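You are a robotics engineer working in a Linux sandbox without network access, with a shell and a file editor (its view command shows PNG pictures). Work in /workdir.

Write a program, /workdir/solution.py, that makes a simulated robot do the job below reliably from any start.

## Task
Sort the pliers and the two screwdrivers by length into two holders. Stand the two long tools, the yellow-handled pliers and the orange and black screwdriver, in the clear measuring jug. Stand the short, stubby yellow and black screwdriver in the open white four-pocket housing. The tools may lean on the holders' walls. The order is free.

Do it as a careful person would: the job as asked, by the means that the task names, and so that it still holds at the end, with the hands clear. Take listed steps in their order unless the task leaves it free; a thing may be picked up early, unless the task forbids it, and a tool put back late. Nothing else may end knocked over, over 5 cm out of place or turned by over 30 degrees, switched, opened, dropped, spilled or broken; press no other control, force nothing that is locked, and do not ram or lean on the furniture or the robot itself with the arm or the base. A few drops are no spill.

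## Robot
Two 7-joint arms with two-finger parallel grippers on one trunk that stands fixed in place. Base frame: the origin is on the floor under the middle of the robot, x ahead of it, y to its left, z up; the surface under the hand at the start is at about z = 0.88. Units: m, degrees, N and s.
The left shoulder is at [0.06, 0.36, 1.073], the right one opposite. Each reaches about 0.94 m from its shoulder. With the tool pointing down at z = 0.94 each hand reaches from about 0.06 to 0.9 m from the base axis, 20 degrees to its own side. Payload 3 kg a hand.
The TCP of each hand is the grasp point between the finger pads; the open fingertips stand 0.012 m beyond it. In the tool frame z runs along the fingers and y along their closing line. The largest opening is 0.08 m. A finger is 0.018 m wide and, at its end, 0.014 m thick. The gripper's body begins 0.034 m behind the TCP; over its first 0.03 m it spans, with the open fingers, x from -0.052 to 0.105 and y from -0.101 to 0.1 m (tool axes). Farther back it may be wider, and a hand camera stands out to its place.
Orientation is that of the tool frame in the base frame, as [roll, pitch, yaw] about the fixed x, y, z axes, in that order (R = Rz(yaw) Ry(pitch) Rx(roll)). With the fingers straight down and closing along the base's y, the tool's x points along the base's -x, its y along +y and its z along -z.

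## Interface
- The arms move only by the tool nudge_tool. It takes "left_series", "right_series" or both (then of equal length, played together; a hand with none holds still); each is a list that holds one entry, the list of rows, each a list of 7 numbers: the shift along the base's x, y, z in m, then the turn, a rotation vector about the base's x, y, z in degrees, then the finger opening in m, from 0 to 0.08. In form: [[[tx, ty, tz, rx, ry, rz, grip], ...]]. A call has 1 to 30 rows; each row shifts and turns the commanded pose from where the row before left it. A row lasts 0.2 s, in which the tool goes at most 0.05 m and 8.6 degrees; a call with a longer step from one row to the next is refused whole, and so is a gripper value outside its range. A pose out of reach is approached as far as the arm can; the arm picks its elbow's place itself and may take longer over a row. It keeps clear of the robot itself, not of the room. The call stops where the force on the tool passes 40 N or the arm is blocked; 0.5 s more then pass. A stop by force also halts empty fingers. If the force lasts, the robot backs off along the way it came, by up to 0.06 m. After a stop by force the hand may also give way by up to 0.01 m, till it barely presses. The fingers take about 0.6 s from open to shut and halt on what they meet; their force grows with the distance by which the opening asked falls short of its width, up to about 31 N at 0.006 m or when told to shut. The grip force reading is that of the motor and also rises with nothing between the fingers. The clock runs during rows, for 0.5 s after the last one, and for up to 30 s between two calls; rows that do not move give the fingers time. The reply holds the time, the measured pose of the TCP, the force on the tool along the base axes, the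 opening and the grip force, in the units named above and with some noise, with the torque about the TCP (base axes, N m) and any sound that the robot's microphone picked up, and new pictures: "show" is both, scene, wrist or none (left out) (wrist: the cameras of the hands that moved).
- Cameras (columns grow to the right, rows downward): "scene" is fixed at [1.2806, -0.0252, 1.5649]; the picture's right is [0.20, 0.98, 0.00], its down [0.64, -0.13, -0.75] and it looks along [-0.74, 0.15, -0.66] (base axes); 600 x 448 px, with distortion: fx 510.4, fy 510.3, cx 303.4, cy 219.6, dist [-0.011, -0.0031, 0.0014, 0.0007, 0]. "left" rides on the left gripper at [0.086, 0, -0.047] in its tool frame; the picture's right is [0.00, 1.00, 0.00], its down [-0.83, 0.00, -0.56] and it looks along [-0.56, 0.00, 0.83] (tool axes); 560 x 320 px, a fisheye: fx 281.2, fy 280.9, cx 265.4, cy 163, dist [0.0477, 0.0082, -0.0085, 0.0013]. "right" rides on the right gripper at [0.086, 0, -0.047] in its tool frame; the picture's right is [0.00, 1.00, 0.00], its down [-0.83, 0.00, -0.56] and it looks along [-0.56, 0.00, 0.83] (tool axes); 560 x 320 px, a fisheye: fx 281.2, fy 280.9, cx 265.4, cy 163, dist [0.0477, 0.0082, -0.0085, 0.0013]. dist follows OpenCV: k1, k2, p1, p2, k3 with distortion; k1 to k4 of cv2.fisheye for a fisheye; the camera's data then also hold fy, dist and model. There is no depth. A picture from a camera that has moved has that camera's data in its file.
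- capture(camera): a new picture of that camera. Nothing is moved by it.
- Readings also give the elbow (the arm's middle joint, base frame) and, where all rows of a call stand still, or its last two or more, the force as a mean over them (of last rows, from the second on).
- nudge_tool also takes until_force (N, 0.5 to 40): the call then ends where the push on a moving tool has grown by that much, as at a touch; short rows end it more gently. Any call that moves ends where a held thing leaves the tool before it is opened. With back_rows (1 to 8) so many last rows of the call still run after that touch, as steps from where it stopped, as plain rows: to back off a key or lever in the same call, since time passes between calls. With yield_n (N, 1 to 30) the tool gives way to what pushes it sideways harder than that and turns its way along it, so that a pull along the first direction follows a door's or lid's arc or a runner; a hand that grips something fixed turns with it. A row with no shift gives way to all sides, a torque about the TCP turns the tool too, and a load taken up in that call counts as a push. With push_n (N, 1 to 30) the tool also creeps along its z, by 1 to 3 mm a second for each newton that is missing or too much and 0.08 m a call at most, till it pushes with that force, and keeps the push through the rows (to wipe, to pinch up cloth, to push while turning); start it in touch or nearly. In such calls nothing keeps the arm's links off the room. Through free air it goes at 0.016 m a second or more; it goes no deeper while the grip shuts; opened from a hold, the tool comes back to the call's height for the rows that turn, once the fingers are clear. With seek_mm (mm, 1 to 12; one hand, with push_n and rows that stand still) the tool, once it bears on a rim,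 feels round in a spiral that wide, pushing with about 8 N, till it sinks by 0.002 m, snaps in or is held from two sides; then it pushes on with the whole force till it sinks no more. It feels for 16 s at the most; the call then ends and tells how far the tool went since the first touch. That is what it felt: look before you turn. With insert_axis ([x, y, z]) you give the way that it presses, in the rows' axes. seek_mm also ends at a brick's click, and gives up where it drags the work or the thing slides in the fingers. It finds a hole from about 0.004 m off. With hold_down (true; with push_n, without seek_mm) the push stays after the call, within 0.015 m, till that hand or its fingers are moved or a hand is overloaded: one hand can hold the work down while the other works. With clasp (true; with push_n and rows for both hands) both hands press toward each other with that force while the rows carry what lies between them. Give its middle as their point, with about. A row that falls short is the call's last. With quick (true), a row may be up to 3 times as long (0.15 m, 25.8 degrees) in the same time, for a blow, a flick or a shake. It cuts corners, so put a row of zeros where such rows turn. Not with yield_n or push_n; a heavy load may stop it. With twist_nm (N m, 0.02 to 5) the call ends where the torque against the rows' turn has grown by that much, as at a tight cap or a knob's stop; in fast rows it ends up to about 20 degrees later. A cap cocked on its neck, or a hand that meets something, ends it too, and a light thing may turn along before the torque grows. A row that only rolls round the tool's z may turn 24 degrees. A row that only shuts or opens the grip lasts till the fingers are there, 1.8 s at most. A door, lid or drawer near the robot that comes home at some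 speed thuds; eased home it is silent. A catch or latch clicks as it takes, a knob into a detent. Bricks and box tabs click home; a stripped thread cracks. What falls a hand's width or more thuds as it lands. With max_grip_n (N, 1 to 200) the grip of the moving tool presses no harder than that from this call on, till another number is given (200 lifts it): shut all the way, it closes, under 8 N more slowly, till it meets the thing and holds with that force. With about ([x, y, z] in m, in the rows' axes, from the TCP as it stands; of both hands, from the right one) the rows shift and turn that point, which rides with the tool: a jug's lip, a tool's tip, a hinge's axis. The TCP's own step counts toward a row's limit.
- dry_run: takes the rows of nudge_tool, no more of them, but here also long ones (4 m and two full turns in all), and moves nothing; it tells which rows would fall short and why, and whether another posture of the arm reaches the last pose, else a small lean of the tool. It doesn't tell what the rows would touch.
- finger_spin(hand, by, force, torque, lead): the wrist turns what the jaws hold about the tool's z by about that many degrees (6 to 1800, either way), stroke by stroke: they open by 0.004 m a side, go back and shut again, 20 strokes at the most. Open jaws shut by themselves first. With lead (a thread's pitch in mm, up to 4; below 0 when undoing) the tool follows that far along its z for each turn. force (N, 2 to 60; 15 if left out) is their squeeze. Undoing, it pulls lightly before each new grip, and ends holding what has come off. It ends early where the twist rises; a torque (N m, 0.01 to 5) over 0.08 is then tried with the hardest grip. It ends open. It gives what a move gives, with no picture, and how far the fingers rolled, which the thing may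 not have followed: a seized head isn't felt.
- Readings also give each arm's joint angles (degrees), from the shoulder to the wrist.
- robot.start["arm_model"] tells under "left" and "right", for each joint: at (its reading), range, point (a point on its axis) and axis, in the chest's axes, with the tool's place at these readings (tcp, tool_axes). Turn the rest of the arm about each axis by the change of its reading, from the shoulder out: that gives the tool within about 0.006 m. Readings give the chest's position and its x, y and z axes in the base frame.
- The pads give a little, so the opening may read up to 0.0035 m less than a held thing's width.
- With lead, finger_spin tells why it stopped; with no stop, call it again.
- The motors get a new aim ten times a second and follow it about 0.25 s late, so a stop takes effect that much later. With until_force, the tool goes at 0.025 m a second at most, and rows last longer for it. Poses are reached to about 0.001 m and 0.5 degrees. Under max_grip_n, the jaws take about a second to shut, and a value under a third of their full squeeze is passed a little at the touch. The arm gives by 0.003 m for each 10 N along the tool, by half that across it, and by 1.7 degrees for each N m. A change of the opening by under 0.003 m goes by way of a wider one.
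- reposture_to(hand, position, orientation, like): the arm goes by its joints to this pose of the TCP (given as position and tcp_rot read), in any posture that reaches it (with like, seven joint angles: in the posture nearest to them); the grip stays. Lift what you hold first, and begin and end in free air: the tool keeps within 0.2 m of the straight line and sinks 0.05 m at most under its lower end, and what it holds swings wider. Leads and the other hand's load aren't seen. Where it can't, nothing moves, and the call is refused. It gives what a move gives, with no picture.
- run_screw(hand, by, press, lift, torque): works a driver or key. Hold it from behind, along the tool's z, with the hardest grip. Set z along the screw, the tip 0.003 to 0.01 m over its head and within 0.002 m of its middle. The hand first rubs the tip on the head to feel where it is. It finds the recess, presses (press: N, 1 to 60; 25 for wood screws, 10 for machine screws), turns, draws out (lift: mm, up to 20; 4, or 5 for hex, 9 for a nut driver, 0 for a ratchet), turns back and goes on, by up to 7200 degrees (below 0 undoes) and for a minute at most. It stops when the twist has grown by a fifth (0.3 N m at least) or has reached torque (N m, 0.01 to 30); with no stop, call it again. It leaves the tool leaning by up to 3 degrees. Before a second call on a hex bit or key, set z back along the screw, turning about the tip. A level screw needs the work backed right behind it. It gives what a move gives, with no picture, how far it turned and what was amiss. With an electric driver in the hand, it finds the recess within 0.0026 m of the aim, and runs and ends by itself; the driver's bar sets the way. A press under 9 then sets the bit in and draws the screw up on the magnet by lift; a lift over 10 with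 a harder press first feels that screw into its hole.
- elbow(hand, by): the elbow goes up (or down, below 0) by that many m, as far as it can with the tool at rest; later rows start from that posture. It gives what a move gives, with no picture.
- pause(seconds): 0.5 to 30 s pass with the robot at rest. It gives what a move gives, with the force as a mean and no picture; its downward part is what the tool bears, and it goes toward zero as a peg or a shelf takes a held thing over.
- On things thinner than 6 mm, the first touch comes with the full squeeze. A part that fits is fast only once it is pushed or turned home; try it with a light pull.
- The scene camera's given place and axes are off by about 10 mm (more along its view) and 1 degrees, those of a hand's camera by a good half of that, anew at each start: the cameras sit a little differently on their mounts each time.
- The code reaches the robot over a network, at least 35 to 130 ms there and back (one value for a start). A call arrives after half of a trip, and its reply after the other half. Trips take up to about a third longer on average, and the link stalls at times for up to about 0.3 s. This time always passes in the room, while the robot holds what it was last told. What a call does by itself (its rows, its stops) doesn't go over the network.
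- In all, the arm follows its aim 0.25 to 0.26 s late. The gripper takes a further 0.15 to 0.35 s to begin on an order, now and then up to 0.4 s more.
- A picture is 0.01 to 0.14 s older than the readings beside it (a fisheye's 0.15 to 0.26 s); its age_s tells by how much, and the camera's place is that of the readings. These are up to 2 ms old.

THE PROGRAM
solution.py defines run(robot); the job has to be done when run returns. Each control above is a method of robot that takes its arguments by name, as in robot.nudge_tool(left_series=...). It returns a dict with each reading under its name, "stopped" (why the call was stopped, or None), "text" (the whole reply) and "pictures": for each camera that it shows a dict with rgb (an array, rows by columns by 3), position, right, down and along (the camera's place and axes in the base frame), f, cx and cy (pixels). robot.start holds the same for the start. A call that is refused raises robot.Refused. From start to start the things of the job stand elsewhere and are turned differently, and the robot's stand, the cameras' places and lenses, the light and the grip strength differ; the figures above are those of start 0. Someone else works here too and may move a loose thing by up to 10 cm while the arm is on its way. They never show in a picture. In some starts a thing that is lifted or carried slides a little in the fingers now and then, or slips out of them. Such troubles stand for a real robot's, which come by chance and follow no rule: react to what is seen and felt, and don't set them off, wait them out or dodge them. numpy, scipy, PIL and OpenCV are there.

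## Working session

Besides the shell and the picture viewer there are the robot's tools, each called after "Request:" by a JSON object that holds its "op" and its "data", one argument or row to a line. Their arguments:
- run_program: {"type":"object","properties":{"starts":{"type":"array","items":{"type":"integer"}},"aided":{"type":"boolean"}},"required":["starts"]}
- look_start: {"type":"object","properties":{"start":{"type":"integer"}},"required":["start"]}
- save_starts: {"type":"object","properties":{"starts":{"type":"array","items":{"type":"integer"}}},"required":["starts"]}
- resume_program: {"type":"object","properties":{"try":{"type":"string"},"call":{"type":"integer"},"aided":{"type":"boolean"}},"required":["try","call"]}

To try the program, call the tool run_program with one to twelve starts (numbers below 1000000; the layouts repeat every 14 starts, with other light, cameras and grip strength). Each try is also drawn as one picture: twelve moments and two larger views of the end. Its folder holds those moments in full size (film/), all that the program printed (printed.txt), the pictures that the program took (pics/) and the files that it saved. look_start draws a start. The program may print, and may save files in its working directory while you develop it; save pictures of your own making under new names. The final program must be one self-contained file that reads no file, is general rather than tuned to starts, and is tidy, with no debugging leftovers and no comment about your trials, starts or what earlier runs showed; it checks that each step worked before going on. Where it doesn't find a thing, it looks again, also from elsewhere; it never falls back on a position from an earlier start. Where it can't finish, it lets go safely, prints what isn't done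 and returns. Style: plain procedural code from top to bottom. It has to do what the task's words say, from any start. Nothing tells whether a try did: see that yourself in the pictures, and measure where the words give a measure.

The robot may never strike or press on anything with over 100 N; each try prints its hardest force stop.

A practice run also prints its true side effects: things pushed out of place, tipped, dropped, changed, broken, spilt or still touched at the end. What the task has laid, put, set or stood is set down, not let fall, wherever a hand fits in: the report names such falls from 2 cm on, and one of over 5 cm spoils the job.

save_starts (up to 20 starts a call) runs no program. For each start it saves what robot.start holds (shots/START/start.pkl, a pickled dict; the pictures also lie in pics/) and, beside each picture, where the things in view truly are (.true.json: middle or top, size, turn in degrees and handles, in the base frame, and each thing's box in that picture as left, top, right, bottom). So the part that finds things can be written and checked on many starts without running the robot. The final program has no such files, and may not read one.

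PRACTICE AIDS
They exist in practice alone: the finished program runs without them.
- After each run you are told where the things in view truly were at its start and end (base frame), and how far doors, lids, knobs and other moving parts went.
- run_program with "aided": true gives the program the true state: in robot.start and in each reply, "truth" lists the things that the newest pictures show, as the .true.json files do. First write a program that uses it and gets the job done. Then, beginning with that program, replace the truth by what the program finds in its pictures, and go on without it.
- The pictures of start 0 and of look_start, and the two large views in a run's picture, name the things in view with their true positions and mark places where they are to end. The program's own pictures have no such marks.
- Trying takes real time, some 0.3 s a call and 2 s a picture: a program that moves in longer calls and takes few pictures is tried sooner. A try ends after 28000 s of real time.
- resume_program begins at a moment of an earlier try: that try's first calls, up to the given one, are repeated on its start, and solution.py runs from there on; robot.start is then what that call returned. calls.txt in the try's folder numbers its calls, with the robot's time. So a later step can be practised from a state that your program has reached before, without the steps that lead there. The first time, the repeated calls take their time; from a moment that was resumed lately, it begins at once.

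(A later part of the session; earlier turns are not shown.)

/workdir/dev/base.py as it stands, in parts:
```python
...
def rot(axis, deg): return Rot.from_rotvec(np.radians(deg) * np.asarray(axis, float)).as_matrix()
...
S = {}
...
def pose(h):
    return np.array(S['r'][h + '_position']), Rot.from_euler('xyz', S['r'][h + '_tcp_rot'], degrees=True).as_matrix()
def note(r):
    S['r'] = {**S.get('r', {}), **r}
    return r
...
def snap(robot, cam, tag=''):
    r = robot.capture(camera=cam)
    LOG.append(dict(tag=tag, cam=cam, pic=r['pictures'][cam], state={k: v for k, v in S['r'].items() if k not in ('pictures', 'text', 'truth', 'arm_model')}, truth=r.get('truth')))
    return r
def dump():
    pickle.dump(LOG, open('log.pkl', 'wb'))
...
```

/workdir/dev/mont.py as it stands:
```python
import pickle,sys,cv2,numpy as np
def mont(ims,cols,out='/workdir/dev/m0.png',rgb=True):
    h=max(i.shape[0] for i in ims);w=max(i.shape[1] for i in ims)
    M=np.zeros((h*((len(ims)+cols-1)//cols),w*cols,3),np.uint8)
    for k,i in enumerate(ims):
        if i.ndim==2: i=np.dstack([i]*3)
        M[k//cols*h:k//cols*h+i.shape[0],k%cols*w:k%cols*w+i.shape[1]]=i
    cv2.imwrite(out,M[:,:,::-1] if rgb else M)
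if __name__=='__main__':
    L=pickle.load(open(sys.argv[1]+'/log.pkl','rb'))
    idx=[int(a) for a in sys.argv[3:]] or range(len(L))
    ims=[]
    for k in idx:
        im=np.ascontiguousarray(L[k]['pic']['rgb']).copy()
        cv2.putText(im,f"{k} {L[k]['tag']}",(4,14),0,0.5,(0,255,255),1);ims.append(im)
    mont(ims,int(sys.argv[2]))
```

View /workdir/dev/m0.png

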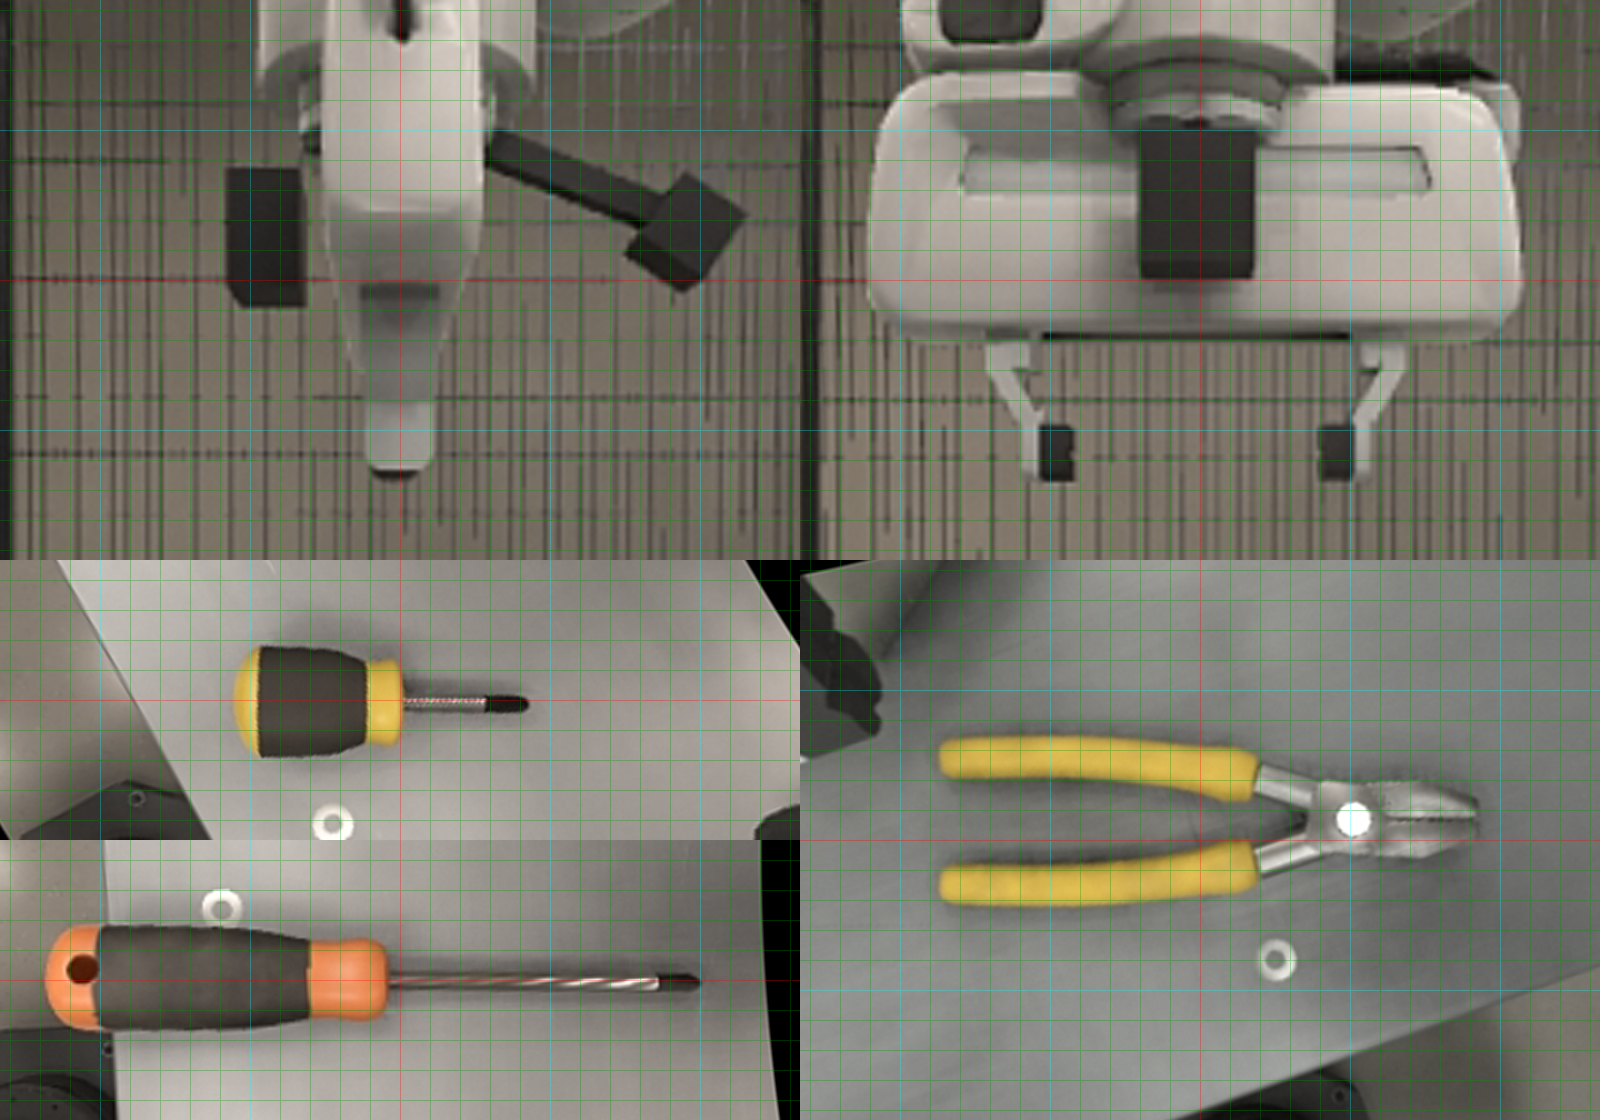

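```bash
cd /workdir; cat >> dev/base.py <<'E'
def hand_R(psi, phi): return rot(Z, psi) @ rot(Y, -phi) @ np.diag([1., -1., -1.])
CMD = {}
def init(robot):
    note(robot.start)
    for h in ('left', 'right'):
        CMD[h] = dict(p=pose(h)[0], psi=180., phi=0., g=0.08, R=pose(h)[1])
def go(robot, h, p=None, psi=None, phi=None, g=None, step=0.04, turn=8.0, hold=0, quiet=False, **kw):
    c = CMD[h]
    p = c['p'] if p is None else np.array(p, float)
    psi = c['psi'] if psi is None else psi
    phi = c['phi'] if phi is None else phi
    g = c['g'] if g is None else g
    n = int(max(1, np.ceil(np.linalg.norm(p - c['p']) / step), np.ceil(np.hypot(psi - c['psi'], phi - c['phi']) / turn)))
    rows, R0 = [], c['R']
    for k in range(1, n + 1):
        R1 = hand_R(c['psi'] + (psi - c['psi']) * k / n, c['phi'] + (phi - c['phi']) * k / n)
        rows.append([*((p - c['p']) / n).tolist(), *Rot.from_matrix(R1 @ R0.T).as_rotvec(degrees=True).tolist(), g]); R0 = R1
    rows += [[0, 0, 0, 0, 0, 0, g]] * hold
    for i in range(0, len(rows), 30):
        r = note(robot.nudge_tool(**{h + '_series': [rows[i:i + 30]]}, **kw))
        if r['stopped']:
            print('STOP', r['stopped']); break
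    p1, R1 = pose(h)
    c.update(p=p, psi=psi, phi=phi, g=g, R=R0)
    if r['stopped']: c.update(p=p1, R=R1)
    extra = [l for l in r['text'].split('\n') if not l.startswith(('left', 'right', 'chest', 'time'))]
    if not quiet: print(h[0], p1, 'e', np.round((p1 - p) * 1000, 1), round(float(np.degrees(Rot.from_matrix(R1 @ R0.T).magnitude())), 1), [round(a) for a in r.get(h + '_joint angles')], 'F', r.get(h + '_ft_force'), r.get(h + '_moment'), 'w', r.get(h + '_grip_width'), r.get(h + '_finger_force'), *extra)
    return r
def u(deg): return np.array([np.cos(np.radians(deg)), np.sin(np.radians(deg)), 0.])
def look_at(robot, h, eye, target, psi_ref=180):
    d = np.array(target, float) - eye
    psi = np.degrees(np.arctan2(d[1], d[0])) + 180
    psi = psi_ref + (psi - psi_ref + 180) % 360 - 180
    phi = 34.2 - np.degrees(np.arctan2(np.hypot(d[0], d[1]), -d[2]))
    go(robot, h, np.array(eye) - hand_R(psi, phi) @ [0.086, 0, -0.047], psi, phi)
E
cat > dev/e2.py <<'E'
def run(robot):
    init(robot)
    T = {t['name']: t for t in robot.start['truth']}
    jug = np.array(T['jug']['top']); hs = np.array(T['housing']['top']); hy = T['housing']['yaw']
    for name, h, o, L, back, eye in [('stubby screwdriver', 'left', 'right', 0.095, 0.019, [0.62, -0.33, 1.2]), ('pliers', 'right', 'left', 0.173, 0.024, [0.6, 0.36, 1.25]), ('cross screwdriver', 'left', 'right', 0.204, 0.032, [0.66, -0.2, 1.25])]:
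        t = T[name]; d = u(t['yaw'])
        psi = t['yaw'] if h == 'left' else t['yaw'] % 360
        g = np.array(t['centre']) - d * (L / 2 - back)
        if name == 'pliers': g += u(t['yaw'] + 90) * 0.008
        g[2] = 0.8965
        target = hs + u(hy) * 0.0735 if name.startswith('stubby') else jug
        look_at(robot, o, eye, target + [0, 0, 0.1])
        go(robot, h, [g[0], g[1], 1.15], psi, 0)
        go(robot, h, g + [0, 0, 0.07], psi, 45)
        snap(robot, h, 'pre')
        go(robot, h, g, step=0.01, until_force=6)
        go(robot, h, g=0.0, hold=3)
        snap(robot, h, 'shut')
        go(robot, h, g + [0, 0, 0.1], step=0.02, hold=5)
        snap(robot, h, 'lifted')
        go(robot, h, [g[0], g[1], 1.22], psi, 0)
        sh = np.array([0.06, 0.36 if h == 'left' else -0.36])
        az = np.degrees(np.arctan2(target[1] - sh[1], target[0] - sh[0]))
        go(robot, h, None, az + 180, 0)
        top = 0.93 if name.startswith('stubby') else 1.025
        off = -u(az) * 0.015 + u(az + 90) * 0.015 if name.startswith('cross') else 0 * X
        go(robot, h, [*(target + off)[:2], top + 0.03 + L - back], None, -45, hold=5)
        snap(robot, h, 'over'); snap(robot, o, 'over')
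        go(robot, h, [*(target + off)[:2], 0.884 + L - back - 0.008], step=0.01, until_force=3)
        snap(robot, o, 'down')
        go(robot, h, g=S['r'][h + '_grip_width'] + 0.012, hold=4)
        snap(robot, o, 'open')
        go(robot, h, CMD[h]['p'] + [0, 0, 0.04] - u(az) * 0.04, step=0.01)
        r = go(robot, h, CMD[h]['p'] + [0, 0, 0.12] - u(az) * 0.1)
        r = snap(robot, o, 'gone')
        print([t for t in r['truth'] if t['name'] == name])
        go(robot, h, [0.5, sh[1], 1.25], 180, 0, 0.08, quiet=True)
        go(robot, o, [0.5, -sh[1], 1.25], 180, 0, 0.08, quiet=True)
    dump()
E
cat dev/base.py dev/e2.py > solution.py
```

```text
(no output)
```

Request:
{"op": "run_program", "data": {
  "starts": [1],
  "aided": true
}}

```text
start 1: the program ran to its end; ended at 135 s after 69 calls; force stops 0; side effects: none; picture: runs/003_start1/film.png
truly, at the start (base frame, m): pliers middle [0.565, -0.123, 0.888], turned -110.0 degrees; jug top [0.77, 0.1, 0.884], turned 90.0 degrees; cross screwdriver middle [0.575, 0.291, 0.895], turned -3.0 degrees; stubby screwdriver middle [0.556, 0.12, 0.896], turned -29.0 degrees; housing top [0.742, -0.088, 0.884], turned 127.0 degrees; knurled terminal nut middle [0.804, 0.25, 0.946], turned -87.0 degrees; module housing middle [0.742, -0.088, 0.905], turned 127.0 degrees; knurled terminal nut middle [0.796, 0.39, 0.946], turned -87.0 degrees; measuring jug middle [0.77, 0.115, 0.952], turned 90.0 degrees; battery module middle [0.8, 0.32, 0.913], turned -87.0 degrees; knurled terminal nut middle [0.865, -0.24, 0.946], turned -94.0 degrees; battery module middle [0.86, -0.31, 0.913], turned -94.0 degrees; knurled terminal nut middle [0.855, -0.38, 0.946], turned -94.0 degrees
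truly, at the end (base frame, m): pliers middle [0.565, -0.123, 0.888], turned -110.0 degrees; jug top [0.772, 0.101, 0.884], turned 90.0 degrees; cross screwdriver middle [0.746, 0.123, 0.983], turned -18.0 degrees; stubby screwdriver middle [0.573, 0.036, 0.896], turned 1.0 degrees; housing top [0.742, -0.088, 0.884], turned 127.0 degrees; knurled terminal nut middle [0.796, 0.39, 0.946], turned -87.0 degrees; knurled terminal nut middle [0.804, 0.25, 0.946], turned -87.0 degrees
truly, parts that move: test button slides from 0 (shut) to 3 (open) mm: -0 at the start, -0 to -0 on the way, -0 at the end; probe switch turns from 0 (shut) to 90 (open) degrees: 0 at the start, 0 to 0 on the way, 0 at the end; test range dial turns from 0 (shut) to 90 (open) degrees: 0 at the start, 0 to 0 on the way, 0 at the end; right clamp arm turns from 0 (shut) to 85 (open) degrees: 0 at the start, 0 to 0 on the way, 0 at the end; emergency stop button slides from 0 (shut) to 8 (open) mm: 0 at the start, 0 to 0 on the way, 0 at the end; reset button slides from 0 (shut) to 3 (open) mm: -0 at the start, -0 to -0 on the way, -0 at the end; tester power switch turns from 0 (shut) to 90 (open) degrees: 90 at the start, 90 to 90 on the way, 90 at the end; air shut-off valve turns from 0 (shut) to 90 (open) degrees: 90 at the start, 90 to 90 on the way, 90 at the end
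] F [0.1, 0.7, -0.1] [-0.01, 0.0, -0.04] w 0.0122 0.0
[{'name': 'pliers', 'centre': [0.565, -0.123, 0.888], 'size': [0.173, 0.04, 0.016], 'yaw': -110.0, 'tilt': 1, 'foot_top_z': [0.878, 0.897], 'handles': [[0.585, -0.088, 0.887]]}]
r [ 0.6917 -0.1099  1.2301] e [-1.2  0.3  1.5] 0.7 [16, 17, 3, 76, 12, 77, -54] F [-0.6, -0.3, 1.4] [0.01, -0.02, -0.04] w 0.0799 0.0
l [0.5062 0.294  1.1507] e [ 1.1 -0.7  0.7] 0.4 [99, -66, -59, 123, -52, 99, -131] F [-0.9, 1.0, 0.4] [-0.03, 0.0, 0.0] w 0.0801 0.1
l [0.5069 0.2944 0.9681] e [ 1.8 -0.3  1.6] 0.5 [80, -78, -85, 161, -125, 60, -107] F [0.0, -0.5, 0.5] [0.01, 0.01, 0.01] w 0.0801 0.1
l [0.5061 0.2942 0.8973] e [ 1.  -0.5  0.8] 0.5 [83, -77, -98, 159, -139, 58, -102] F [0.5, 0.3, -0.3] [0.0, 0.02, -0.02] w 0.0801 0.0
l [0.506  0.2943 0.8974] e [ 0.9 -0.4  0.9] 0.4 [83, -77, -98, 159, -139, 58, -102] F [-0.1, 0.6, -0.9] [0.06, 0.03, 0.02] w 0.0334 31.7
l [0.507  0.2937 0.9976] e [ 1.9 -1.   1.1] 0.3 [79, -78, -79, 160, -118, 61, -110] F [0.1, -1.5, -0.6] [0.0, 0.06, -0.01] w 0.0334 32.0
l [0.5049 0.2941 1.2217] e [-0.2 -0.6  1.7] 0.7 [100, -60, -54, 114, -47, 104, -134] F [0.0, 0.3, -1.3] [-0.01, 0.03, -0.02] w 0.0334 31.4
l [0.5062 0.2942 1.2219] e [ 1.1 -0.5  1.9] 0.4 [66, -30, -45, 116, -21, 87, 7] F [0.0, -0.3, -1.1] [-0.02, -0.06, -0.03] w 0.0334 32.4
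l [0.7608 0.1175 1.2282] e [-0.3 -1.7  1.2] 0.4 [69, 19, -56, 97, 32, 29, -21] F [0.6, -0.3, -0.9] [0.02, -0.01, -0.01] w 0.0334 31.9
STOP stopped in row 18 (left hand): the force on the tool changed by as much as was asked; the commanded pose now lies on the row's line, as far along as the tool got
l [0.7605 0.1181 1.0553] e [-0.6 -1.1  7.3] 0.4 [54, 27, -34, 106, 54, 10, -42] F [0.5, 0.3, 0.4] [0.02, -0.02, 0.01] w 0.0334 31.8 stopped in row 18 (left hand): the force on the tool changed by as much as was asked; the commanded pose now lies on the row's line, as far along as the tool got
l [0.7612 0.1181 1.0543] e [ 0.7  0.  -1. ] 0.3 [53, 27, -33, 106, 55, 10, -42] F [-0.2, -0.2, 0.2] [0.02, 0.04, -0.01] w 0.0454 0.1
l [0.7242 0.1324 1.0941] e [ 1.3  0.5 -1.2] 0.2 [62, 17, -41, 115, 45, 10, -36] F [0.3, -0.7, 0.2] [0.05, 0.01, 0.03] w 0.0454 0.0
l [0.6306 0.165  1.2138] e [ 1.6 -1.2 -1.5] 0.3 [70, -18, -49, 128, -31, 21, 21] F [0.4, -0.7, -0.7] [0.01, 0.02, -0.02] w 0.0454 0.0
[{'name': 'cross screwdriver', 'centre': [0.746, 0.123, 0.983], 'size': [0.204, 0.034, 0.031], 'yaw': -18.0, 'tilt': 101, 'foot_top_z': [0.879, 1.086], 'handles': [[0.736, 0.126, 1.038]]}]
```

```bash
cd /workdir; head -32 runs/003_start1/printed.txt | cut -c1-230; python3 dev/mont.py runs/003_start1 3 0 1 2 8 9 10 16 17 18 20 21 23
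```

```text
r [ 0.6426 -0.2367  1.188 ] e [-1.7 -0.7  1.1] 0.2 [14, 1, -7, 103, 21, 69, -76] F [0.2, -0.4, -0.3] [0.01, 0.01, -0.02] w 0.08 0.0
l [0.5317 0.133  1.1507] e [ 0.6 -0.8  0.7] 0.2 [24, -7, 2, 114, 0, 72, -183] F [0.2, 0.2, 0.3] [0.01, -0.02, 0.03] w 0.0799 0.1
l [0.5302 0.1339 0.9692] e [-0.9  0.1  2.7] 0.3 [109, -42, -93, 143, -119, 24, -98] F [0.6, 0.7, -0.4] [-0.01, -0.01, 0.01] w 0.0799 0.0
l [0.5314 0.1323 0.8973] e [ 0.3 -1.5  0.8] 0.3 [119, -51, -104, 141, -134, 30, -91] F [-1.0, 1.0, -0.1] [-0.01, -0.02, 0.0] w 0.0799 0.0
l [0.5313 0.1324 0.8973] e [ 0.2 -1.4  0.8] 0.3 [119, -51, -104, 141, -134, 30, -91] F [0.3, 0.7, 0.8] [-0.03, -0.02, 0.0] w 0.0 25.6
l [0.5322 0.1333 0.9966] e [ 1.1 -0.5  0.1] 0.3 [105, -38, -88, 142, -112, 20, -102] F [0.4, -0.2, 0.4] [-0.03, 0.01, 0.01] w 0.0 25.1
l [0.5306 0.1322 1.221 ] e [-0.5 -1.6  1. ] 0.4 [116, -36, -69, 102, -33, 92, -158] F [0.4, 0.5, -0.9] [-0.02, 0.01, 0.02] w 0.0 24.7
l [0.5314 0.133  1.2208] e [ 0.3 -0.8  0.8] 0.2 [84, -12, -53, 104, -10, 83, 2] F [0.4, -0.2, 0.6] [0.02, -0.01, -0.04] w 0.0 24.8
l [ 0.698  -0.0291  1.0356] e [ 0.2  0.2 -0.4] 0.0 [60, 28, -28, 105, 53, 7, -41] F [-0.3, 0.0, 0.3] [-0.01, 0.0, -0.01] w 0.0 24.6
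STOP stopped in row 5 (left hand): the force on the tool changed by as much as was asked; the commanded pose now lies on the row's line, as far along as the tool got
l [ 0.6973 -0.0298  1.004 ] e [-0.5 -0.5 52. ] 0.0 [56, 30, -21, 104, 58, 4, -46] F [-0.8, 0.2, 0.5] [-0.03, 0.0, 0.01] w 0.0 24.9 stopped in row 5 (left hand): the force on the tool changed by as much as was asked; the commanded 
l [ 0.6974 -0.0297  1.004 ] e [0.1 0.1 0. ] 0.0 [56, 30, -21, 104, 58, 4, -46] F [1.0, 0.3, 1.0] [0.0, 0.02, 0.0] w 0.0121 0.0
l [ 0.6634 -0.0098  1.0444] e [ 0.2 -0.8  0.4] 0.0 [62, 21, -27, 114, 52, 4, -42] F [-0.7, 0.4, -0.2] [-0.01, -0.03, -0.02] w 0.0121 0.1
l [0.5766 0.0417 1.1665] e [-1.2 -1.4  2.5] 0.1 [84, -14, -53, 131, -33, 14, 25] F [0.1, -0.4, -0.1] [-0.01, 0.0, 0.03] w 0.0121 0.0
[{'name': 'stubby screwdriver', 'centre': [0.573, 0.036, 0.896], 'size': [0.095, 0.036, 0.033], 'yaw': 1.0, 'tilt': 0, 'foot_top_z': [0.88, 0.913], 'handles': [[0.547, 0.036, 0.896]]}]
l [0.6537 0.2782 1.2278] e [ 1.5 -2.   0.6] 0.3 [104, -28, -83, 97, -19, 74, -35] F [0.1, 0.3, 0.0] [0.02, -0.03, 0.01] w 0.0801 0.0
r [ 0.5939 -0.0671  1.15  ] e [ 0.  -0.1  0. ] 0.2 [19, 9, 11, 96, -2, 76, -40] F [-0.2, -0.5, 1.4] [0.03, 0.01, -0.01] w 0.08 0.0
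r [ 0.5937 -0.0659  0.9678] e [-0.2  1.1  1.3] 0.4 [32, 42, 7, 72, -27, 106, -28] F [0.5, 0.3, -0.4] [-0.02, -0.01, 0.01] w 0.08 0.0
STOP stopped in row 6 (right hand): the force on the tool changed by as much as was asked; the commanded pose now lies on the row's line, as far along as the tool got
r [ 0.5926 -0.067   0.9159] e [-1.3  0.  19.4] 0.5 [32, 45, 7, 75, -27, 100, -26] F [0.7, -0.1, 0.9] [0.02, -0.04, -0.05] w 0.08 0.0 stopped in row 6 (right hand): the force on the tool changed by as much as was asked; the command
r [ 0.5925 -0.0666  0.9164] e [-0.1  0.4  0.5] 0.1 [32, 45, 7, 75, -27, 100, -26] F [0.8, -0.1, 1.8] [-0.01, -0.17, 0.01] w 0.0003 24.6
r [ 0.593  -0.0673  0.9968] e [-0.9 -0.3  0.3] 0.2 [32, 41, 7, 71, -27, 108, -30] F [-1.5, 0.3, -0.3] [0.0, -0.01, 0.0] w 0.0003 24.7
r [ 0.5918 -0.0664  1.2228] e [-2.1  0.6  2.8] 0.5 [18, 9, 12, 85, -2, 86, -40] F [-0.1, 0.5, -0.3] [-0.01, 0.02, -0.03] w 0.0003 24.8
r [ 0.5932 -0.0672  1.2216] e [-0.7 -0.2  1.6] 0.3 [20, 9, 9, 85, -1, 86, -4] F [-0.4, 0.4, -0.1] [0.0, 0.01, -0.02] w 0.0003 25.0
r [0.7706 0.0991 1.202 ] e [ 0.6 -0.9 -2. ] 0.3 [26, 34, 9, 68, -8, 33, 4] F [0.3, 0.1, -1.0] [-0.01, -0.02, -0.01] w 0.0003 25.7
r [0.7711 0.0995 1.0256] e [ 1.1 -0.5  0.6] 0.3 [28, 42, 6, 81, -10, 12, 6] F [-1.6, -0.2, 0.0] [0.02, 0.0, 0.0] w 0.0003 24.4
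r [0.7711 0.0995 1.0256] e [ 1.1 -0.5  0.6] 0.4 [28, 42, 6, 81, -10, 12, 6] F [-0.2, 0.4, -0.4] [-0.02, 0.03, -0.01] w 0.0122 0.1
r [0.7361 0.078  1.065 ] e [-0.3 -0.3  0. ] 0.2 [27, 32, 7, 93, -10, 10, 7] F [-0.5, 0.1, 0.1] [0.0, -0.01, -0.02] w 0.0122 0.1
r [0.6523 0.0229 1.1856] e [-0.2 -1.   0.6] 0.2 [21, 7, 12, 111, -3, 17, 2] F [0.1, 0.7, -0.1] [-0.01, 0.0, -0.04] w 0.0122 0.0
[{'name': 'pliers', 'centre': [0.565, -0.123, 0.888], 'size': [0.173, 0.04, 0.016], 'yaw': -110.0, 'tilt': 1, 'foot_top_z': [0.878, 0.897], 'handles': [[0.585, -0.088, 0.887]]}]
r [ 0.6917 -0.1099  1.2301] e [-1.2  0.3  1.5] 0.7 [16, 17, 3, 76, 12, 77, -54] F [-0.6, -0.3, 1.4] [0.01, -0.02, -0.04] w 0.0799 0.0
l [0.5062 0.294  1.1507] e [ 1.1 -0.7  0.7] 0.4 [99, -66, -59, 123, -52, 99, -131] F [-0.9, 1.0, 0.4] [-0.03, 0.0, 0.0] w 0.0801 0.1
```

View /workdir/dev/m0.png

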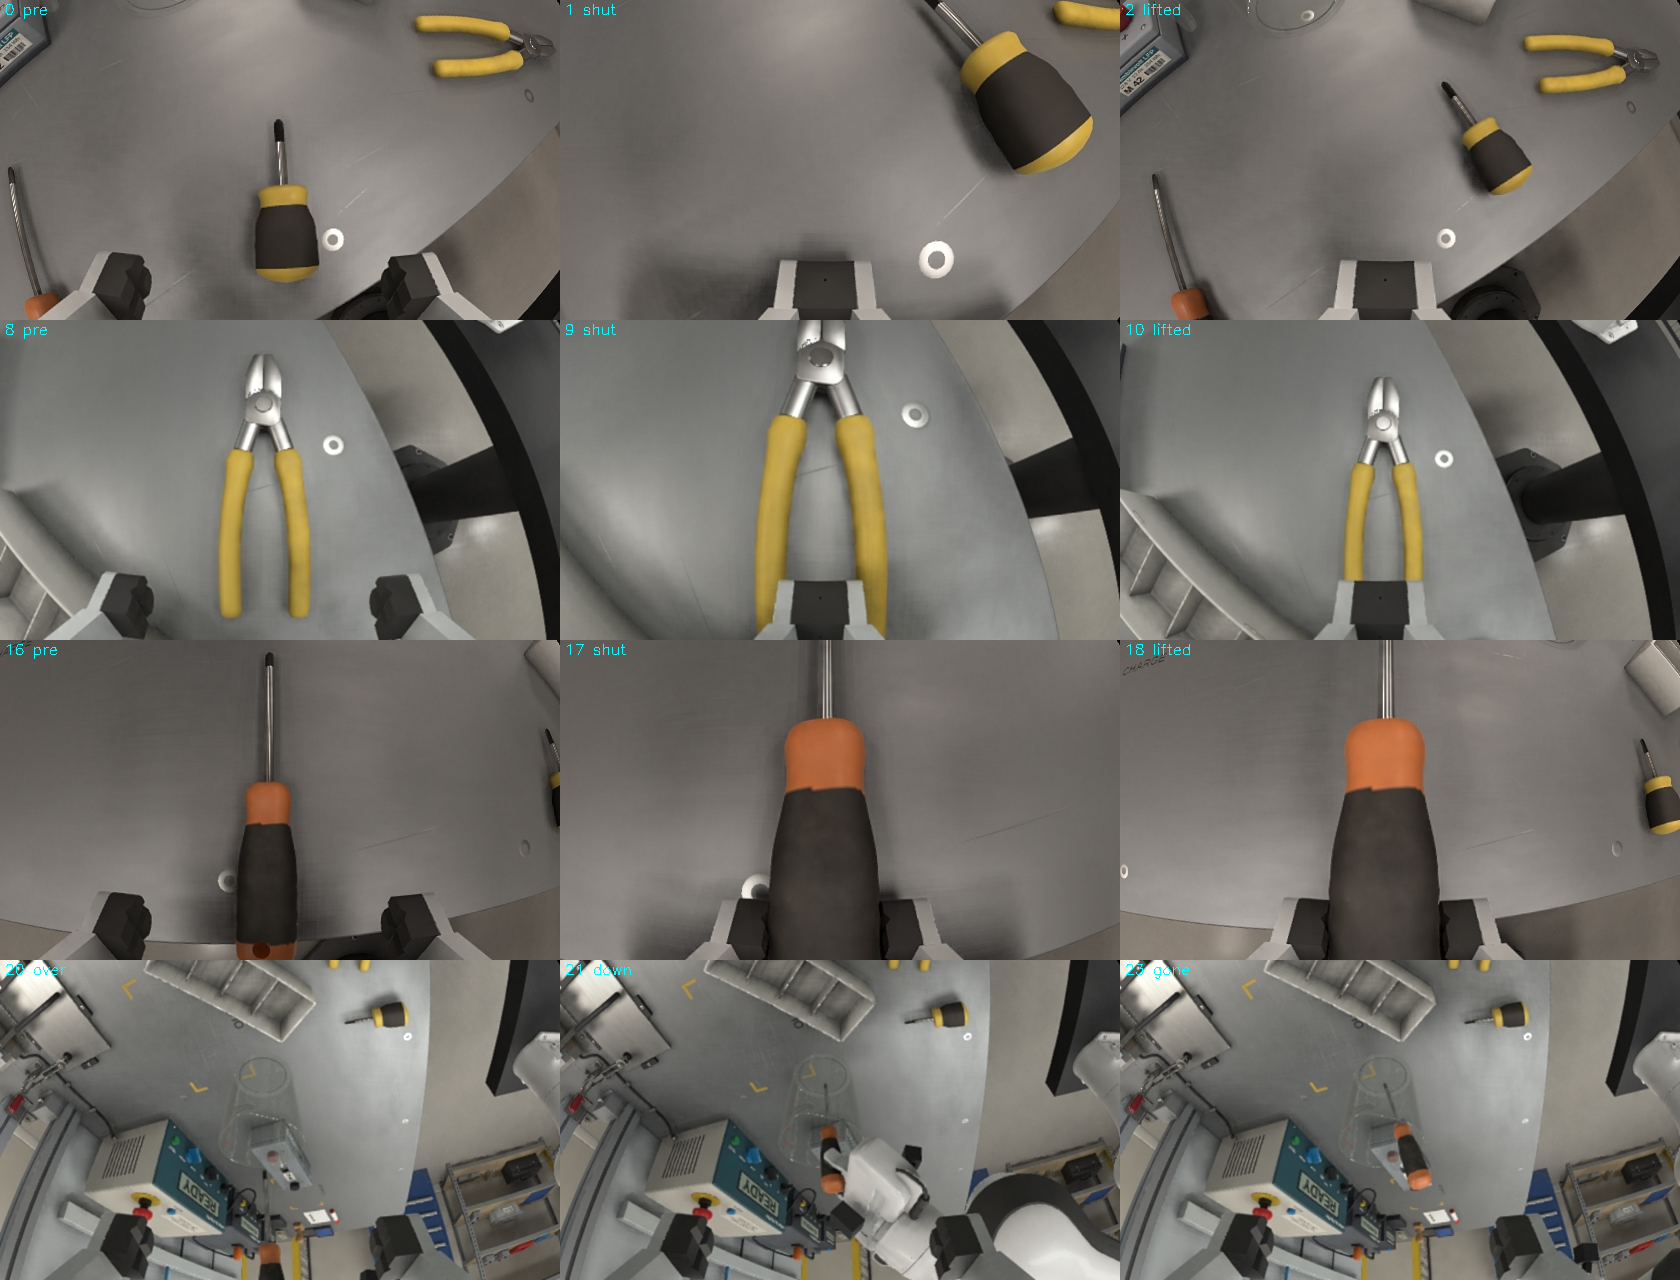

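```bash
cd /workdir; sed -i "s/print('STOP', r\['stopped'\]); break/break/; s/extra = \[l for l in/extra = [l[:60] for l in/" dev/base.py; cat > dev/e3.py <<'E'
def run(robot):
    init(robot)
    T = {t['name']: t for t in robot.start['truth']}
    def upd(r):
        T.update({t['name']: t for t in r['truth']})
    def show(r, name):
        for t in r['truth']:
            if t['name'] == name: print('   T', t['centre'], t['yaw'], t['tilt'], t['foot_top_z'], t['handles'])
    for name, h, o, L, back in [('pliers', 'right', 'left', 0.173, 0.024), ('stubby screwdriver', 'right', 'left', 0.095, 0.019)]:
        go(robot, o, [0.45, 0.4, 1.25], 180, 0, 0.08, quiet=True)
        for k in range(3):
            t = T[name]; d = u(t['yaw'])
            psi = 360 + t['yaw'] if t['yaw'] < 45 else t['yaw'] + 30
            if name != 'pliers': psi = t['yaw']
            g = np.array(t['centre']) - d * (L / 2 - back)
            if name == 'pliers': g += u(t['yaw'] + 90) * 0.008
            g[2] = 0.896
            go(robot, h, [g[0], g[1], 1.15], psi, 0, quiet=True)
            go(robot, h, g + [0, 0, 0.07], psi, 45)
            go(robot, h, g, step=0.01, until_force=6)
            upd(snap(robot, h, 'at'))
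            if T[name]['centre'] == t['centre']: break
            print('moved')
        go(robot, h, g=0.0, hold=3)
        show(snap(robot, h, 'shut'), name)
        go(robot, h, g + [0, 0, 0.1], step=0.02, hold=15)
        show(snap(robot, h, 'lifted'), name)
        go(robot, h, [g[0], g[1], 1.22], psi, 0)
        show(snap(robot, h, 'hub'), name)
        jug = np.array(T['jug']['top']); hs = np.array(T['housing']['top']); hy = T['housing']['yaw']
        target = hs + u(hy) * 0.0735 if name.startswith('stubby') else jug
        az = np.degrees(np.arctan2(target[1] + 0.36, target[0] - 0.06))
        go(robot, h, None, az + 180, 0)
        top = 0.93 if name.startswith('stubby') else 1.025
        go(robot, h, [*target[:2], top + 0.02 + L - back], None, -45, hold=5)
        look_at(robot, o, target + [-0.2, 0.3, 0.25], target + [0, 0, 0.1])
        show(snap(robot, h, 'over'), name); snap(robot, o, 'over')
        go(robot, h, [*target[:2], 0.884 + L - back - 0.008], step=0.01, until_force=3)
        show(snap(robot, o, 'down'), name)
        go(robot, h, g=S['r'][h + '_grip_width'] + 0.012, hold=4)
        show(snap(robot, o, 'open'), name)
        go(robot, h, CMD[h]['p'] + [0, 0, 0.04] - u(az) * 0.04, step=0.01)
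        r = go(robot, h, CMD[h]['p'] + [0, 0, 0.12] - u(az) * 0.1)
        show(snap(robot, o, 'gone'), name)
        go(robot, h, [0.5, -0.36, 1.25], 180, 0, 0.08, quiet=True)
    dump()
E
cat dev/base.py dev/e3.py > solution.py
```

```text
(no output)
```

Request:
{"op": "run_program", "data": {
  "starts": [11],
  "aided": true
}}

```text
start 11: the program crashed; ended at 16 s after 9 calls; force stops 1, the hardest at 40 N; side effects: none; picture: runs/004_start11/film.png
truly, at the start (base frame, m): pliers middle [0.613, -0.321, 0.888], turned 7.0 degrees; jug top [0.77, 0.15, 0.884], turned 90.0 degrees; cross screwdriver middle [0.554, 0.278, 0.895], turned 106.0 degrees; stubby screwdriver middle [0.573, -0.026, 0.896], turned 62.0 degrees; housing top [0.745, -0.025, 0.884], turned -156.0 degrees; measuring jug middle [0.77, 0.165, 0.952], turned 90.0 degrees; knurled terminal nut middle [0.804, 0.3, 0.946], turned -87.0 degrees; knurled terminal nut middle [0.855, -0.33, 0.946], turned -94.0 degrees; battery module middle [0.8, 0.37, 0.913], turned -87.0 degrees; knurled terminal nut middle [0.796, 0.44, 0.946], turned -87.0 degrees; knurled terminal nut middle [0.865, -0.19, 0.946], turned -94.0 degrees; battery module middle [0.86, -0.26, 0.913], turned -94.0 degrees; sponge middle [0.8, -0.475, 0.896]; module housing middle [0.745, -0.025, 0.905], turned -156.0 degrees; reset button middle [1.018, 0.287, 1.044], slid to -0.0 (shut 0.0, open 0.003); probe switch middle [0.97, 0.265, 0.93], turned to 0.0 degrees (shut 0.0, open 90.0)
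truly, at the end (base frame, m): pliers middle [0.694, -0.309, 0.888], turned 94.0 degrees; jug top [0.77, 0.15, 0.884], turned 90.0 degrees; cross screwdriver middle [0.554, 0.278, 0.895], turned 106.0 degrees; stubby screwdriver middle [0.573, -0.026, 0.896], turned 62.0 degrees; housing top [0.745, -0.025, 0.884], turned -156.0 degrees; sponge middle [0.8, -0.475, 0.896]; knurled terminal nut middle [0.855, -0.33, 0.946], turned -94.0 degrees; battery module middle [0.86, -0.26, 0.913], turned -94.0 degrees; knurled terminal nut middle [0.865, -0.19, 0.946], turned -94.0 degrees; module housing middle [0.745, -0.025, 0.905], turned -156.0 degrees
truly, parts that move: reset button slides from 0 (shut) to 3 (open) mm: -0 at the start, -0 to -0 on the way, -0 at the end; probe switch turns from 0 (shut) to 90 (open) degrees: 0 at the start, 0 to 0 on the way, 0 at the end
r [ 0.5485 -0.3188  0.9662] e [-1.5  1.9  0.2] 0.1 [14, 0, -12, 162, -8, -27, -176] F [-0.7, -0.9, 0.1] [-0.03, -0.02, 0.02] w 0.0803 0.1
r [ 0.5494 -0.3199  0.9338] e [-0.6  0.8 37.8] 0.1 [1, 7, 2, 161, -6, -33, -179] F [-0.9, 0.3, -0.9] [-0.02, 0.01, -0.03] w 0.0803 0.1
moved
r [ 0.5653 -0.3277  0.901 ] e [-125.1   44.2  -65. ] 146.2 [48, 13, -31, 147, 57, -10, -195] F [-0.6, 1.7, 5.5] [-0.23, 0.17, -0.11] w 0.0797 0.0 stops so far: 1, the hardest at 40 N stopped in row 3 (right hand): the force on the tool passed 
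Traceback (most recent call last):
  File "solution.py", line 94, in run
    go(robot, h, g, step=0.01, until_force=6)
    ~~^^^^^^^^^^^^^^^^^^^^^^^^^^^^^^^^^^^^^^^
  File "solution.py", line 59, in go
    r = note(robot.nudge_tool(**{h + '_series': [rows[i:i + 30]]}, **kw))
             ~~~~~~~~~~~~~~~~^^^^^^^^^^^^^^^^^^^^^^^^^^^^^^^^^^^^^^^^^^^
Refused: row 1 steps farther than a row can; nothing moved
```

```bash
cd /workdir; python3 - <<'E'
s=open('dev/base.py').read()
s=s.replace("""    if r['stopped']: c.update(p=p1, R=R1)
""","""    if r['stopped']: c.update(p=p1, R=R1)
    elif np.linalg.norm(p1 - p) > 0.008: print('SHORT', p1 - p, r['text'][-300:]); dump(); raise SystemExit
""")
s+='''
def dry(robot, h, wps):
    c = CMD[h]; p0, a0, b0 = c['p'], c['psi'], c['phi']; rows = []
    for p, a, b in wps:
        p = np.array(p, float)
        if a != a0: rows.append([*(p - p0).tolist(), 0, 0, a - a0, 0.08]); p0 = p
        if b != b0 or a == a0: rows.append([*(p - p0).tolist(), *(-(b - b0) * u(a + 90)).tolist(), 0.08])
        p0, a0, b0 = p, a, b
    r = robot.dry_run(**{h + '_series': [rows]})
    print('DRY', r['text'])
    return r
'''
open('dev/base.py','w').write(s)
s=open('dev/e3.py').read()
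s=s.replace("""            psi = 360 + t['yaw'] if t['yaw'] < 45 else t['yaw'] + 30
            if name != 'pliers': psi = t['yaw']
""","""            psi = (t['yaw'] - 60) % 360 + 60 if h == 'right' else (t['yaw'] + 70) % 360 - 70
""").replace("('stubby screwdriver', 'right', 'left'","('stubby screwdriver', 'left', 'right'")
s=s.replace("go(robot, o, [0.45, 0.4, 1.25]","sy = 0.36 if h == 'left' else -0.36\n        go(robot, o, [0.45, -sy, 1.25]").replace("target[1] + 0.36","target[1] - sy").replace("[-0.2, 0.3, 0.25]","[-0.1, -sy, 0.25]").replace("[0.5, -0.36, 1.25]","[0.5, sy, 1.25]")
s=s.replace("            go(robot, h, [g[0], g[1], 1.15], psi, 0, quiet=True)","            dry(robot, h, [([g[0], g[1], 1.15], psi, 0), (g + [0, 0, 0.07], psi, 45), (g, psi, 45)])\n            go(robot, h, [g[0], g[1], 1.15], psi, 0, quiet=True)")
s=s.replace("    def upd(r):","""    dry(robot, 'right', [([0.6, -0.3, 1.2], 180, 0), ([0.6, -0.3, 1.2], 0, 0), ([0.6, -0.3, 1.1], 0, 0)])
    dry(robot, 'right', [([0.6, -0.3, 1.2], 180, 0), ([1.1, -0.3, 1.2], 180, 0)])
    dry(robot, 'right', [([0.55, -0.32, 1.15], 367, 0), ([0.55, -0.32, 0.97], 367, 45), ([0.55, -0.32, 0.9], 367, 45)])
    dry(robot, 'right', [([0.52, 0.2, 1.16], 180, 0)])
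    def upd(r):""")
open('dev/e3.py','w').write(s)
E
cat dev/base.py dev/e3.py > solution.py
```

```text
(no output)
```

Request:
{"op": "run_program", "data": {
  "starts": [6],
  "aided": true
}}

```text
start 6: the program ran to its end; ended at 79 s after 54 calls; force stops 0; side effects: jug was pushed out of place; picture: runs/005_start6/film.png
truly, at the start (base frame, m): pliers middle [0.578, -0.327, 0.888], turned 132.0 degrees; jug top [0.79, 0.108, 0.884], turned -42.0 degrees; cross screwdriver middle [0.58, 0.28, 0.895], turned 53.0 degrees; stubby screwdriver middle [0.512, -0.059, 0.896], turned 63.0 degrees; housing top [0.731, -0.113, 0.884], turned 170.0 degrees; knurled terminal nut middle [0.804, 0.25, 0.946], turned -87.0 degrees; measuring jug middle [0.801, 0.098, 0.952], turned -42.0 degrees; knurled terminal nut middle [0.855, -0.38, 0.946], turned -94.0 degrees; module housing middle [0.731, -0.113, 0.905], turned 170.0 degrees; knurled terminal nut middle [0.796, 0.39, 0.946], turned -87.0 degrees; battery module middle [0.8, 0.32, 0.913], turned -87.0 degrees; knurled terminal nut middle [0.865, -0.24, 0.946], turned -94.0 degrees; battery module middle [0.86, -0.31, 0.913], turned -94.0 degrees; sponge middle [0.8, -0.525, 0.896]
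truly, at the end (base frame, m): pliers middle [0.757, 0.088, 0.928], turned 50.0 degrees; jug top [0.756, 0.077, 0.896], turned -40.0 degrees; cross screwdriver middle [0.58, 0.28, 0.895], turned 53.0 degrees; stubby screwdriver middle [0.657, -0.088, 0.921], turned -59.0 degrees; housing top [0.73, -0.113, 0.884], turned 170.0 degrees; knurled terminal nut middle [0.855, -0.38, 0.946], turned -94.0 degrees; sponge middle [0.8, -0.525, 0.896]; knurled terminal nut middle [0.865, -0.24, 0.946], turned -94.0 degrees; battery module middle [0.86, -0.31, 0.913], turned -94.0 degrees; module housing middle [0.73, -0.113, 0.905], turned 170.0 degrees; knurled terminal nut middle [0.796, 0.39, 0.946], turned -87.0 degrees; knurled terminal nut middle [0.804, 0.25, 0.946], turned -87.0 degrees
truly, parts that move: emergency stop button slides from 0 (shut) to 8 (open) mm: 0 at the start, 0 to 0 on the way, 0 at the end; reset button slides from 0 (shut) to 3 (open) mm: -0 at the start, -0 to -0 on the way, -0 at the end; test button slides from 0 (shut) to 3 (open) mm: -0 at the start, -0 to -0 on the way, -0 at the end; probe switch turns from 0 (shut) to 90 (open) degrees: 0 at the start, 0 to 0 on the way, 0 at the end; test range dial turns from 0 (shut) to 90 (open) degrees: 0 at the start, 0 to 0 on the way, 0 at the end; tester power switch turns from 0 (shut) to 90 (open) degrees: 90 at the start, 90 to 90 on the way, 90 at the end; charge start button slides from 0 (shut) to 3 (open) mm: -0 at the start, -0 to -0 on the way, -0 at the end; charge mode dial turns from 0 (shut) to 90 (open) degrees: 0 at the start, 0 to 0 on the way, 0 at the end
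e [-1.  -0.  -1.4] 0.3 [24, 30, 11, 82, -10, 23, 6] F [-0.3, -0.1, 0.0] [-0.03, 0.03, 0.01] w 0.0663 0.1
r [0.6722 0.0339 1.2753] e [ 0.7  2.6 -1.3] 0.3 [20, 8, 14, 96, -4, 30, 2] F [0.3, 0.4, -0.1] [0.01, 0.02, -0.01] w 0.0663 0.2
   T [0.757, 0.088, 0.928] 50.0 149 [0.877, 0.98] [[0.74, 0.056, 0.948]]
DRY every row is in reach
l [ 0.4985 -0.087   0.9651] e [-0.6 -2.6 -0.9] 0.6 [56, 33, 1, 90, -38, 84, -47] F [1.1, -1.0, 0.2] [0.01, 0.03, 0.01] w 0.0799 0.2
l [ 0.4976 -0.0864  0.8947] e [-1.5 -2.  -1.3] 0.7 [56, 38, 1, 91, -39, 79, -43] F [0.3, 0.3, 1.0] [-0.04, -0.06, -0.03] w 0.0799 0.0
l [ 0.4979 -0.0864  0.895 ] e [-1.2 -2.  -1. ] 0.1 [56, 39, 1, 91, -39, 80, -43] F [-0.3, -0.2, 3.0] [0.02, 0.02, 0.01] w 0.0355 20.2
   T [0.512, -0.059, 0.896] 63.0 0 [0.88, 0.913] [[0.5, -0.082, 0.896]]
l [ 0.5003 -0.0871  0.9933] e [ 1.2 -2.7 -2.7] 0.2 [56, 32, 1, 88, -38, 88, -49] F [0.3, 0.8, -0.1] [-0.03, 0.01, 0.04] w 0.0355 19.7
   T [0.514, -0.06, 0.995] 63.0 0 [0.978, 1.011] [[0.503, -0.083, 0.994]]
l [ 0.5016 -0.0875  1.22  ] e [ 2.5 -3.1  0. ] 0.2 [40, 13, 7, 79, -2, 87, -71] F [0.2, 0.5, -0.6] [0.03, 0.02, 0.02] w 0.0342 19.9
   T [0.511, -0.069, 1.197] 62.0 45 [1.15, 1.244] [[0.503, -0.085, 1.215]]
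l [ 0.4989 -0.0876  1.2181] e [-0.2 -3.2 -1.9] 0.5 [44, 13, 2, 80, -1, 86, 8] F [0.4, 0.3, -0.8] [-0.05, 0.0, 0.0] w 0.0342 20.2
l [ 0.6579 -0.1021  1.0213] e [-0.7 -1.9 -4.7] 0.3 [40, 27, -2, 108, 2, 0, -1] F [0.3, -0.3, -0.6] [-0.01, 0.0, -0.01] w 0.034 19.7
r [ 0.5859 -0.367   1.1427] e [ 1.2 -0.8 -0.3] 0.2 [27, -10, -36, 122, 31, 66, -96] F [0.7, 0.1, 0.1] [0.05, 0.01, -0.02] w 0.08 0.1
   T [0.659, -0.103, 0.991] 91.0 90 [0.943, 1.038] [[0.66, -0.104, 1.016]]
l [ 0.6581 -0.1014  0.9621] e [-0.5 -1.2 10.1] 0.4 [39, 33, -1, 108, 2, -6, -1] F [0.1, 0.1, 0.0] [-0.01, -0.03, 0.0] w 0.034 20.0 stopped in row 8 (left hand): the force on the tool changed 
   T [0.66, -0.102, 0.932] 89.0 90 [0.884, 0.979] [[0.66, -0.103, 0.957]]
l [ 0.6578 -0.1023  0.9623] e [-0.3 -0.9  0.2] 0.3 [38, 33, 0, 108, 2, -6, -2] F [-0.1, 0.7, -0.5] [0.01, 0.01, -0.01] w 0.0459 0.0
   T [0.657, -0.088, 0.921] -59.0 111 [0.868, 0.974] [[0.65, -0.076, 0.943]]
l [ 0.626  -0.0787  1.0029] e [-0.4 -1.7  0.8] 0.3 [39, 23, -1, 118, 2, -6, -2] F [0.4, 0.0, -0.7] [0.02, -0.01, 0.0] w 0.0459 0.0
l [ 0.5496 -0.0176  1.1227] e [ 2.5 -1.5  0.6] 0.3 [40, -3, -2, 134, -1, 4, 1] F [0.9, 0.0, -1.4] [0.03, 0.02, 0.03] w 0.0459 0.0
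   T [0.657, -0.088, 0.921] -59.0 111 [0.868, 0.974] [[0.65, -0.076, 0.943]]
```

```bash
cd /workdir; head -22 runs/005_start6/printed.txt | cut -c1-420; python3 dev/mont.py runs/005_start6 3 1 2 3 5 6 7 8 14 15 16 17 12
```

```text
DRY right hand would fall short: row 2, 3 (row 2: joint 7 at its end (1 is at the shoulder); short by 0.0 m and 20.0 degrees; another posture of the arm reaches the last pose)
DRY right hand would fall short: row 2 (row 2: the arm is stretched; short by 0.317 m and 0.0 degrees; no clear posture reaches the last pose from here)
DRY every row is in reach
DRY right hand would fall short: row 1 (row 1: the arm would meet the other arm; short by 0.107 m and 0.0 degrees; no clear posture reaches the last pose from here)
DRY every row is in reach
r [ 0.6141 -0.3785  0.966 ] e [0.2 0.3 0. ] 0.3 [-13, 30, 2, 94, 24, 95, 31] F [-0.4, 0.1, 0.0] [-0.02, -0.01, 0.02] w 0.0799 0.0
r [ 0.6137 -0.3789  0.8972] e [-0.2 -0.1  1.2] 0.2 [-13, 35, 2, 95, 24, 88, 28] F [-0.5, 0.1, 0.6] [-0.02, 0.01, 0.02] w 0.0799 0.0
r [ 0.6137 -0.379   0.8968] e [-0.2 -0.2  0.8] 0.2 [-13, 35, 2, 95, 24, 88, 28] F [0.6, -0.3, 0.4] [-0.02, 0.01, 0.01] w 0.0546 19.6
   T [0.578, -0.327, 0.888] 131.0 1 [0.878, 0.897] [[0.599, -0.363, 0.887]]
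r [ 0.6147 -0.3782  0.997 ] e [0.8 0.6 1. ] 0.1 [-13, 28, 2, 92, 24, 98, 32] F [0.4, -0.2, -2.3] [-0.08, -0.04, -0.01] w 0.0546 20.1
   T [0.583, -0.331, 0.961] 131.0 26 [0.915, 1.006] [[0.601, -0.363, 0.978]]
r [ 0.6121 -0.3813  1.2207] e [-1.8 -2.5  0.7] 0.1 [-5, -2, 3, 98, 0, 83, 46] F [-0.1, 0.6, -2.3] [-0.02, -0.01, -0.01] w 0.0546 20.2
   T [0.609, -0.365, 1.155] 130.0 71 [1.071, 1.24] [[0.612, -0.38, 1.193]]
r [ 0.6146 -0.3787  1.2202] e [0.7 0.1 0.2] 0.3 [-4, -1, 2, 98, 0, 83, -34] F [-0.2, 0.4, -2.7] [0.02, -0.02, 0.0] w 0.0546 19.9
r [0.7914 0.1087 1.1919] e [ 1.4  0.7 -2.1] 0.2 [26, 41, 11, 59, -10, 36, 4] F [-0.5, 0.6, -1.4] [-0.03, 0.04, -0.02] w 0.0543 19.8
l [0.716  0.3715 1.1429] e [-0.1 -2.5 -0.1] 0.3 [7, 16, -19, 93, 41, 75, -98] F [-0.3, 0.0, 0.8] [0.02, -0.03, 0.02] w 0.0799 0.0
   T [0.819, 0.135, 1.134] 33.0 116 [1.053, 1.216] [[0.808, 0.119, 1.171]]
r [0.7894 0.1069 1.1166] e [-0.6 -1.1 91.6] 0.2 [26, 41, 10, 69, -11, 25, 6] F [0.6, -0.2, -0.7] [-0.03, 0.02, 0.02] w 0.0543 19.2 stopped in row 9 (right hand): the force on the tool changed
   T [0.818, 0.135, 1.06] 33.0 118 [0.979, 1.14] [[0.807, 0.118, 1.095]]
r [0.7898 0.1078 1.1166] e [0.4 0.9 0. ] 0.3 [26, 41, 10, 69, -11, 25, 6] F [-0.3, 0.4, -0.1] [0.01, -0.01, -0.01] w 0.0663 0.0
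   T [0.758, 0.087, 0.929] 50.0 149 [0.877, 0.981] [[0.741, 0.055, 0.948]]
r [0.7547 0.0853 1.1552] e [-1.  -0.  -1.4] 0.3 [24, 30, 11, 82, -10, 23, 6] F [-0.3, -0.1, 0.0] [-0.03, 0.03, 0.01] w 0.0663 0.1
```

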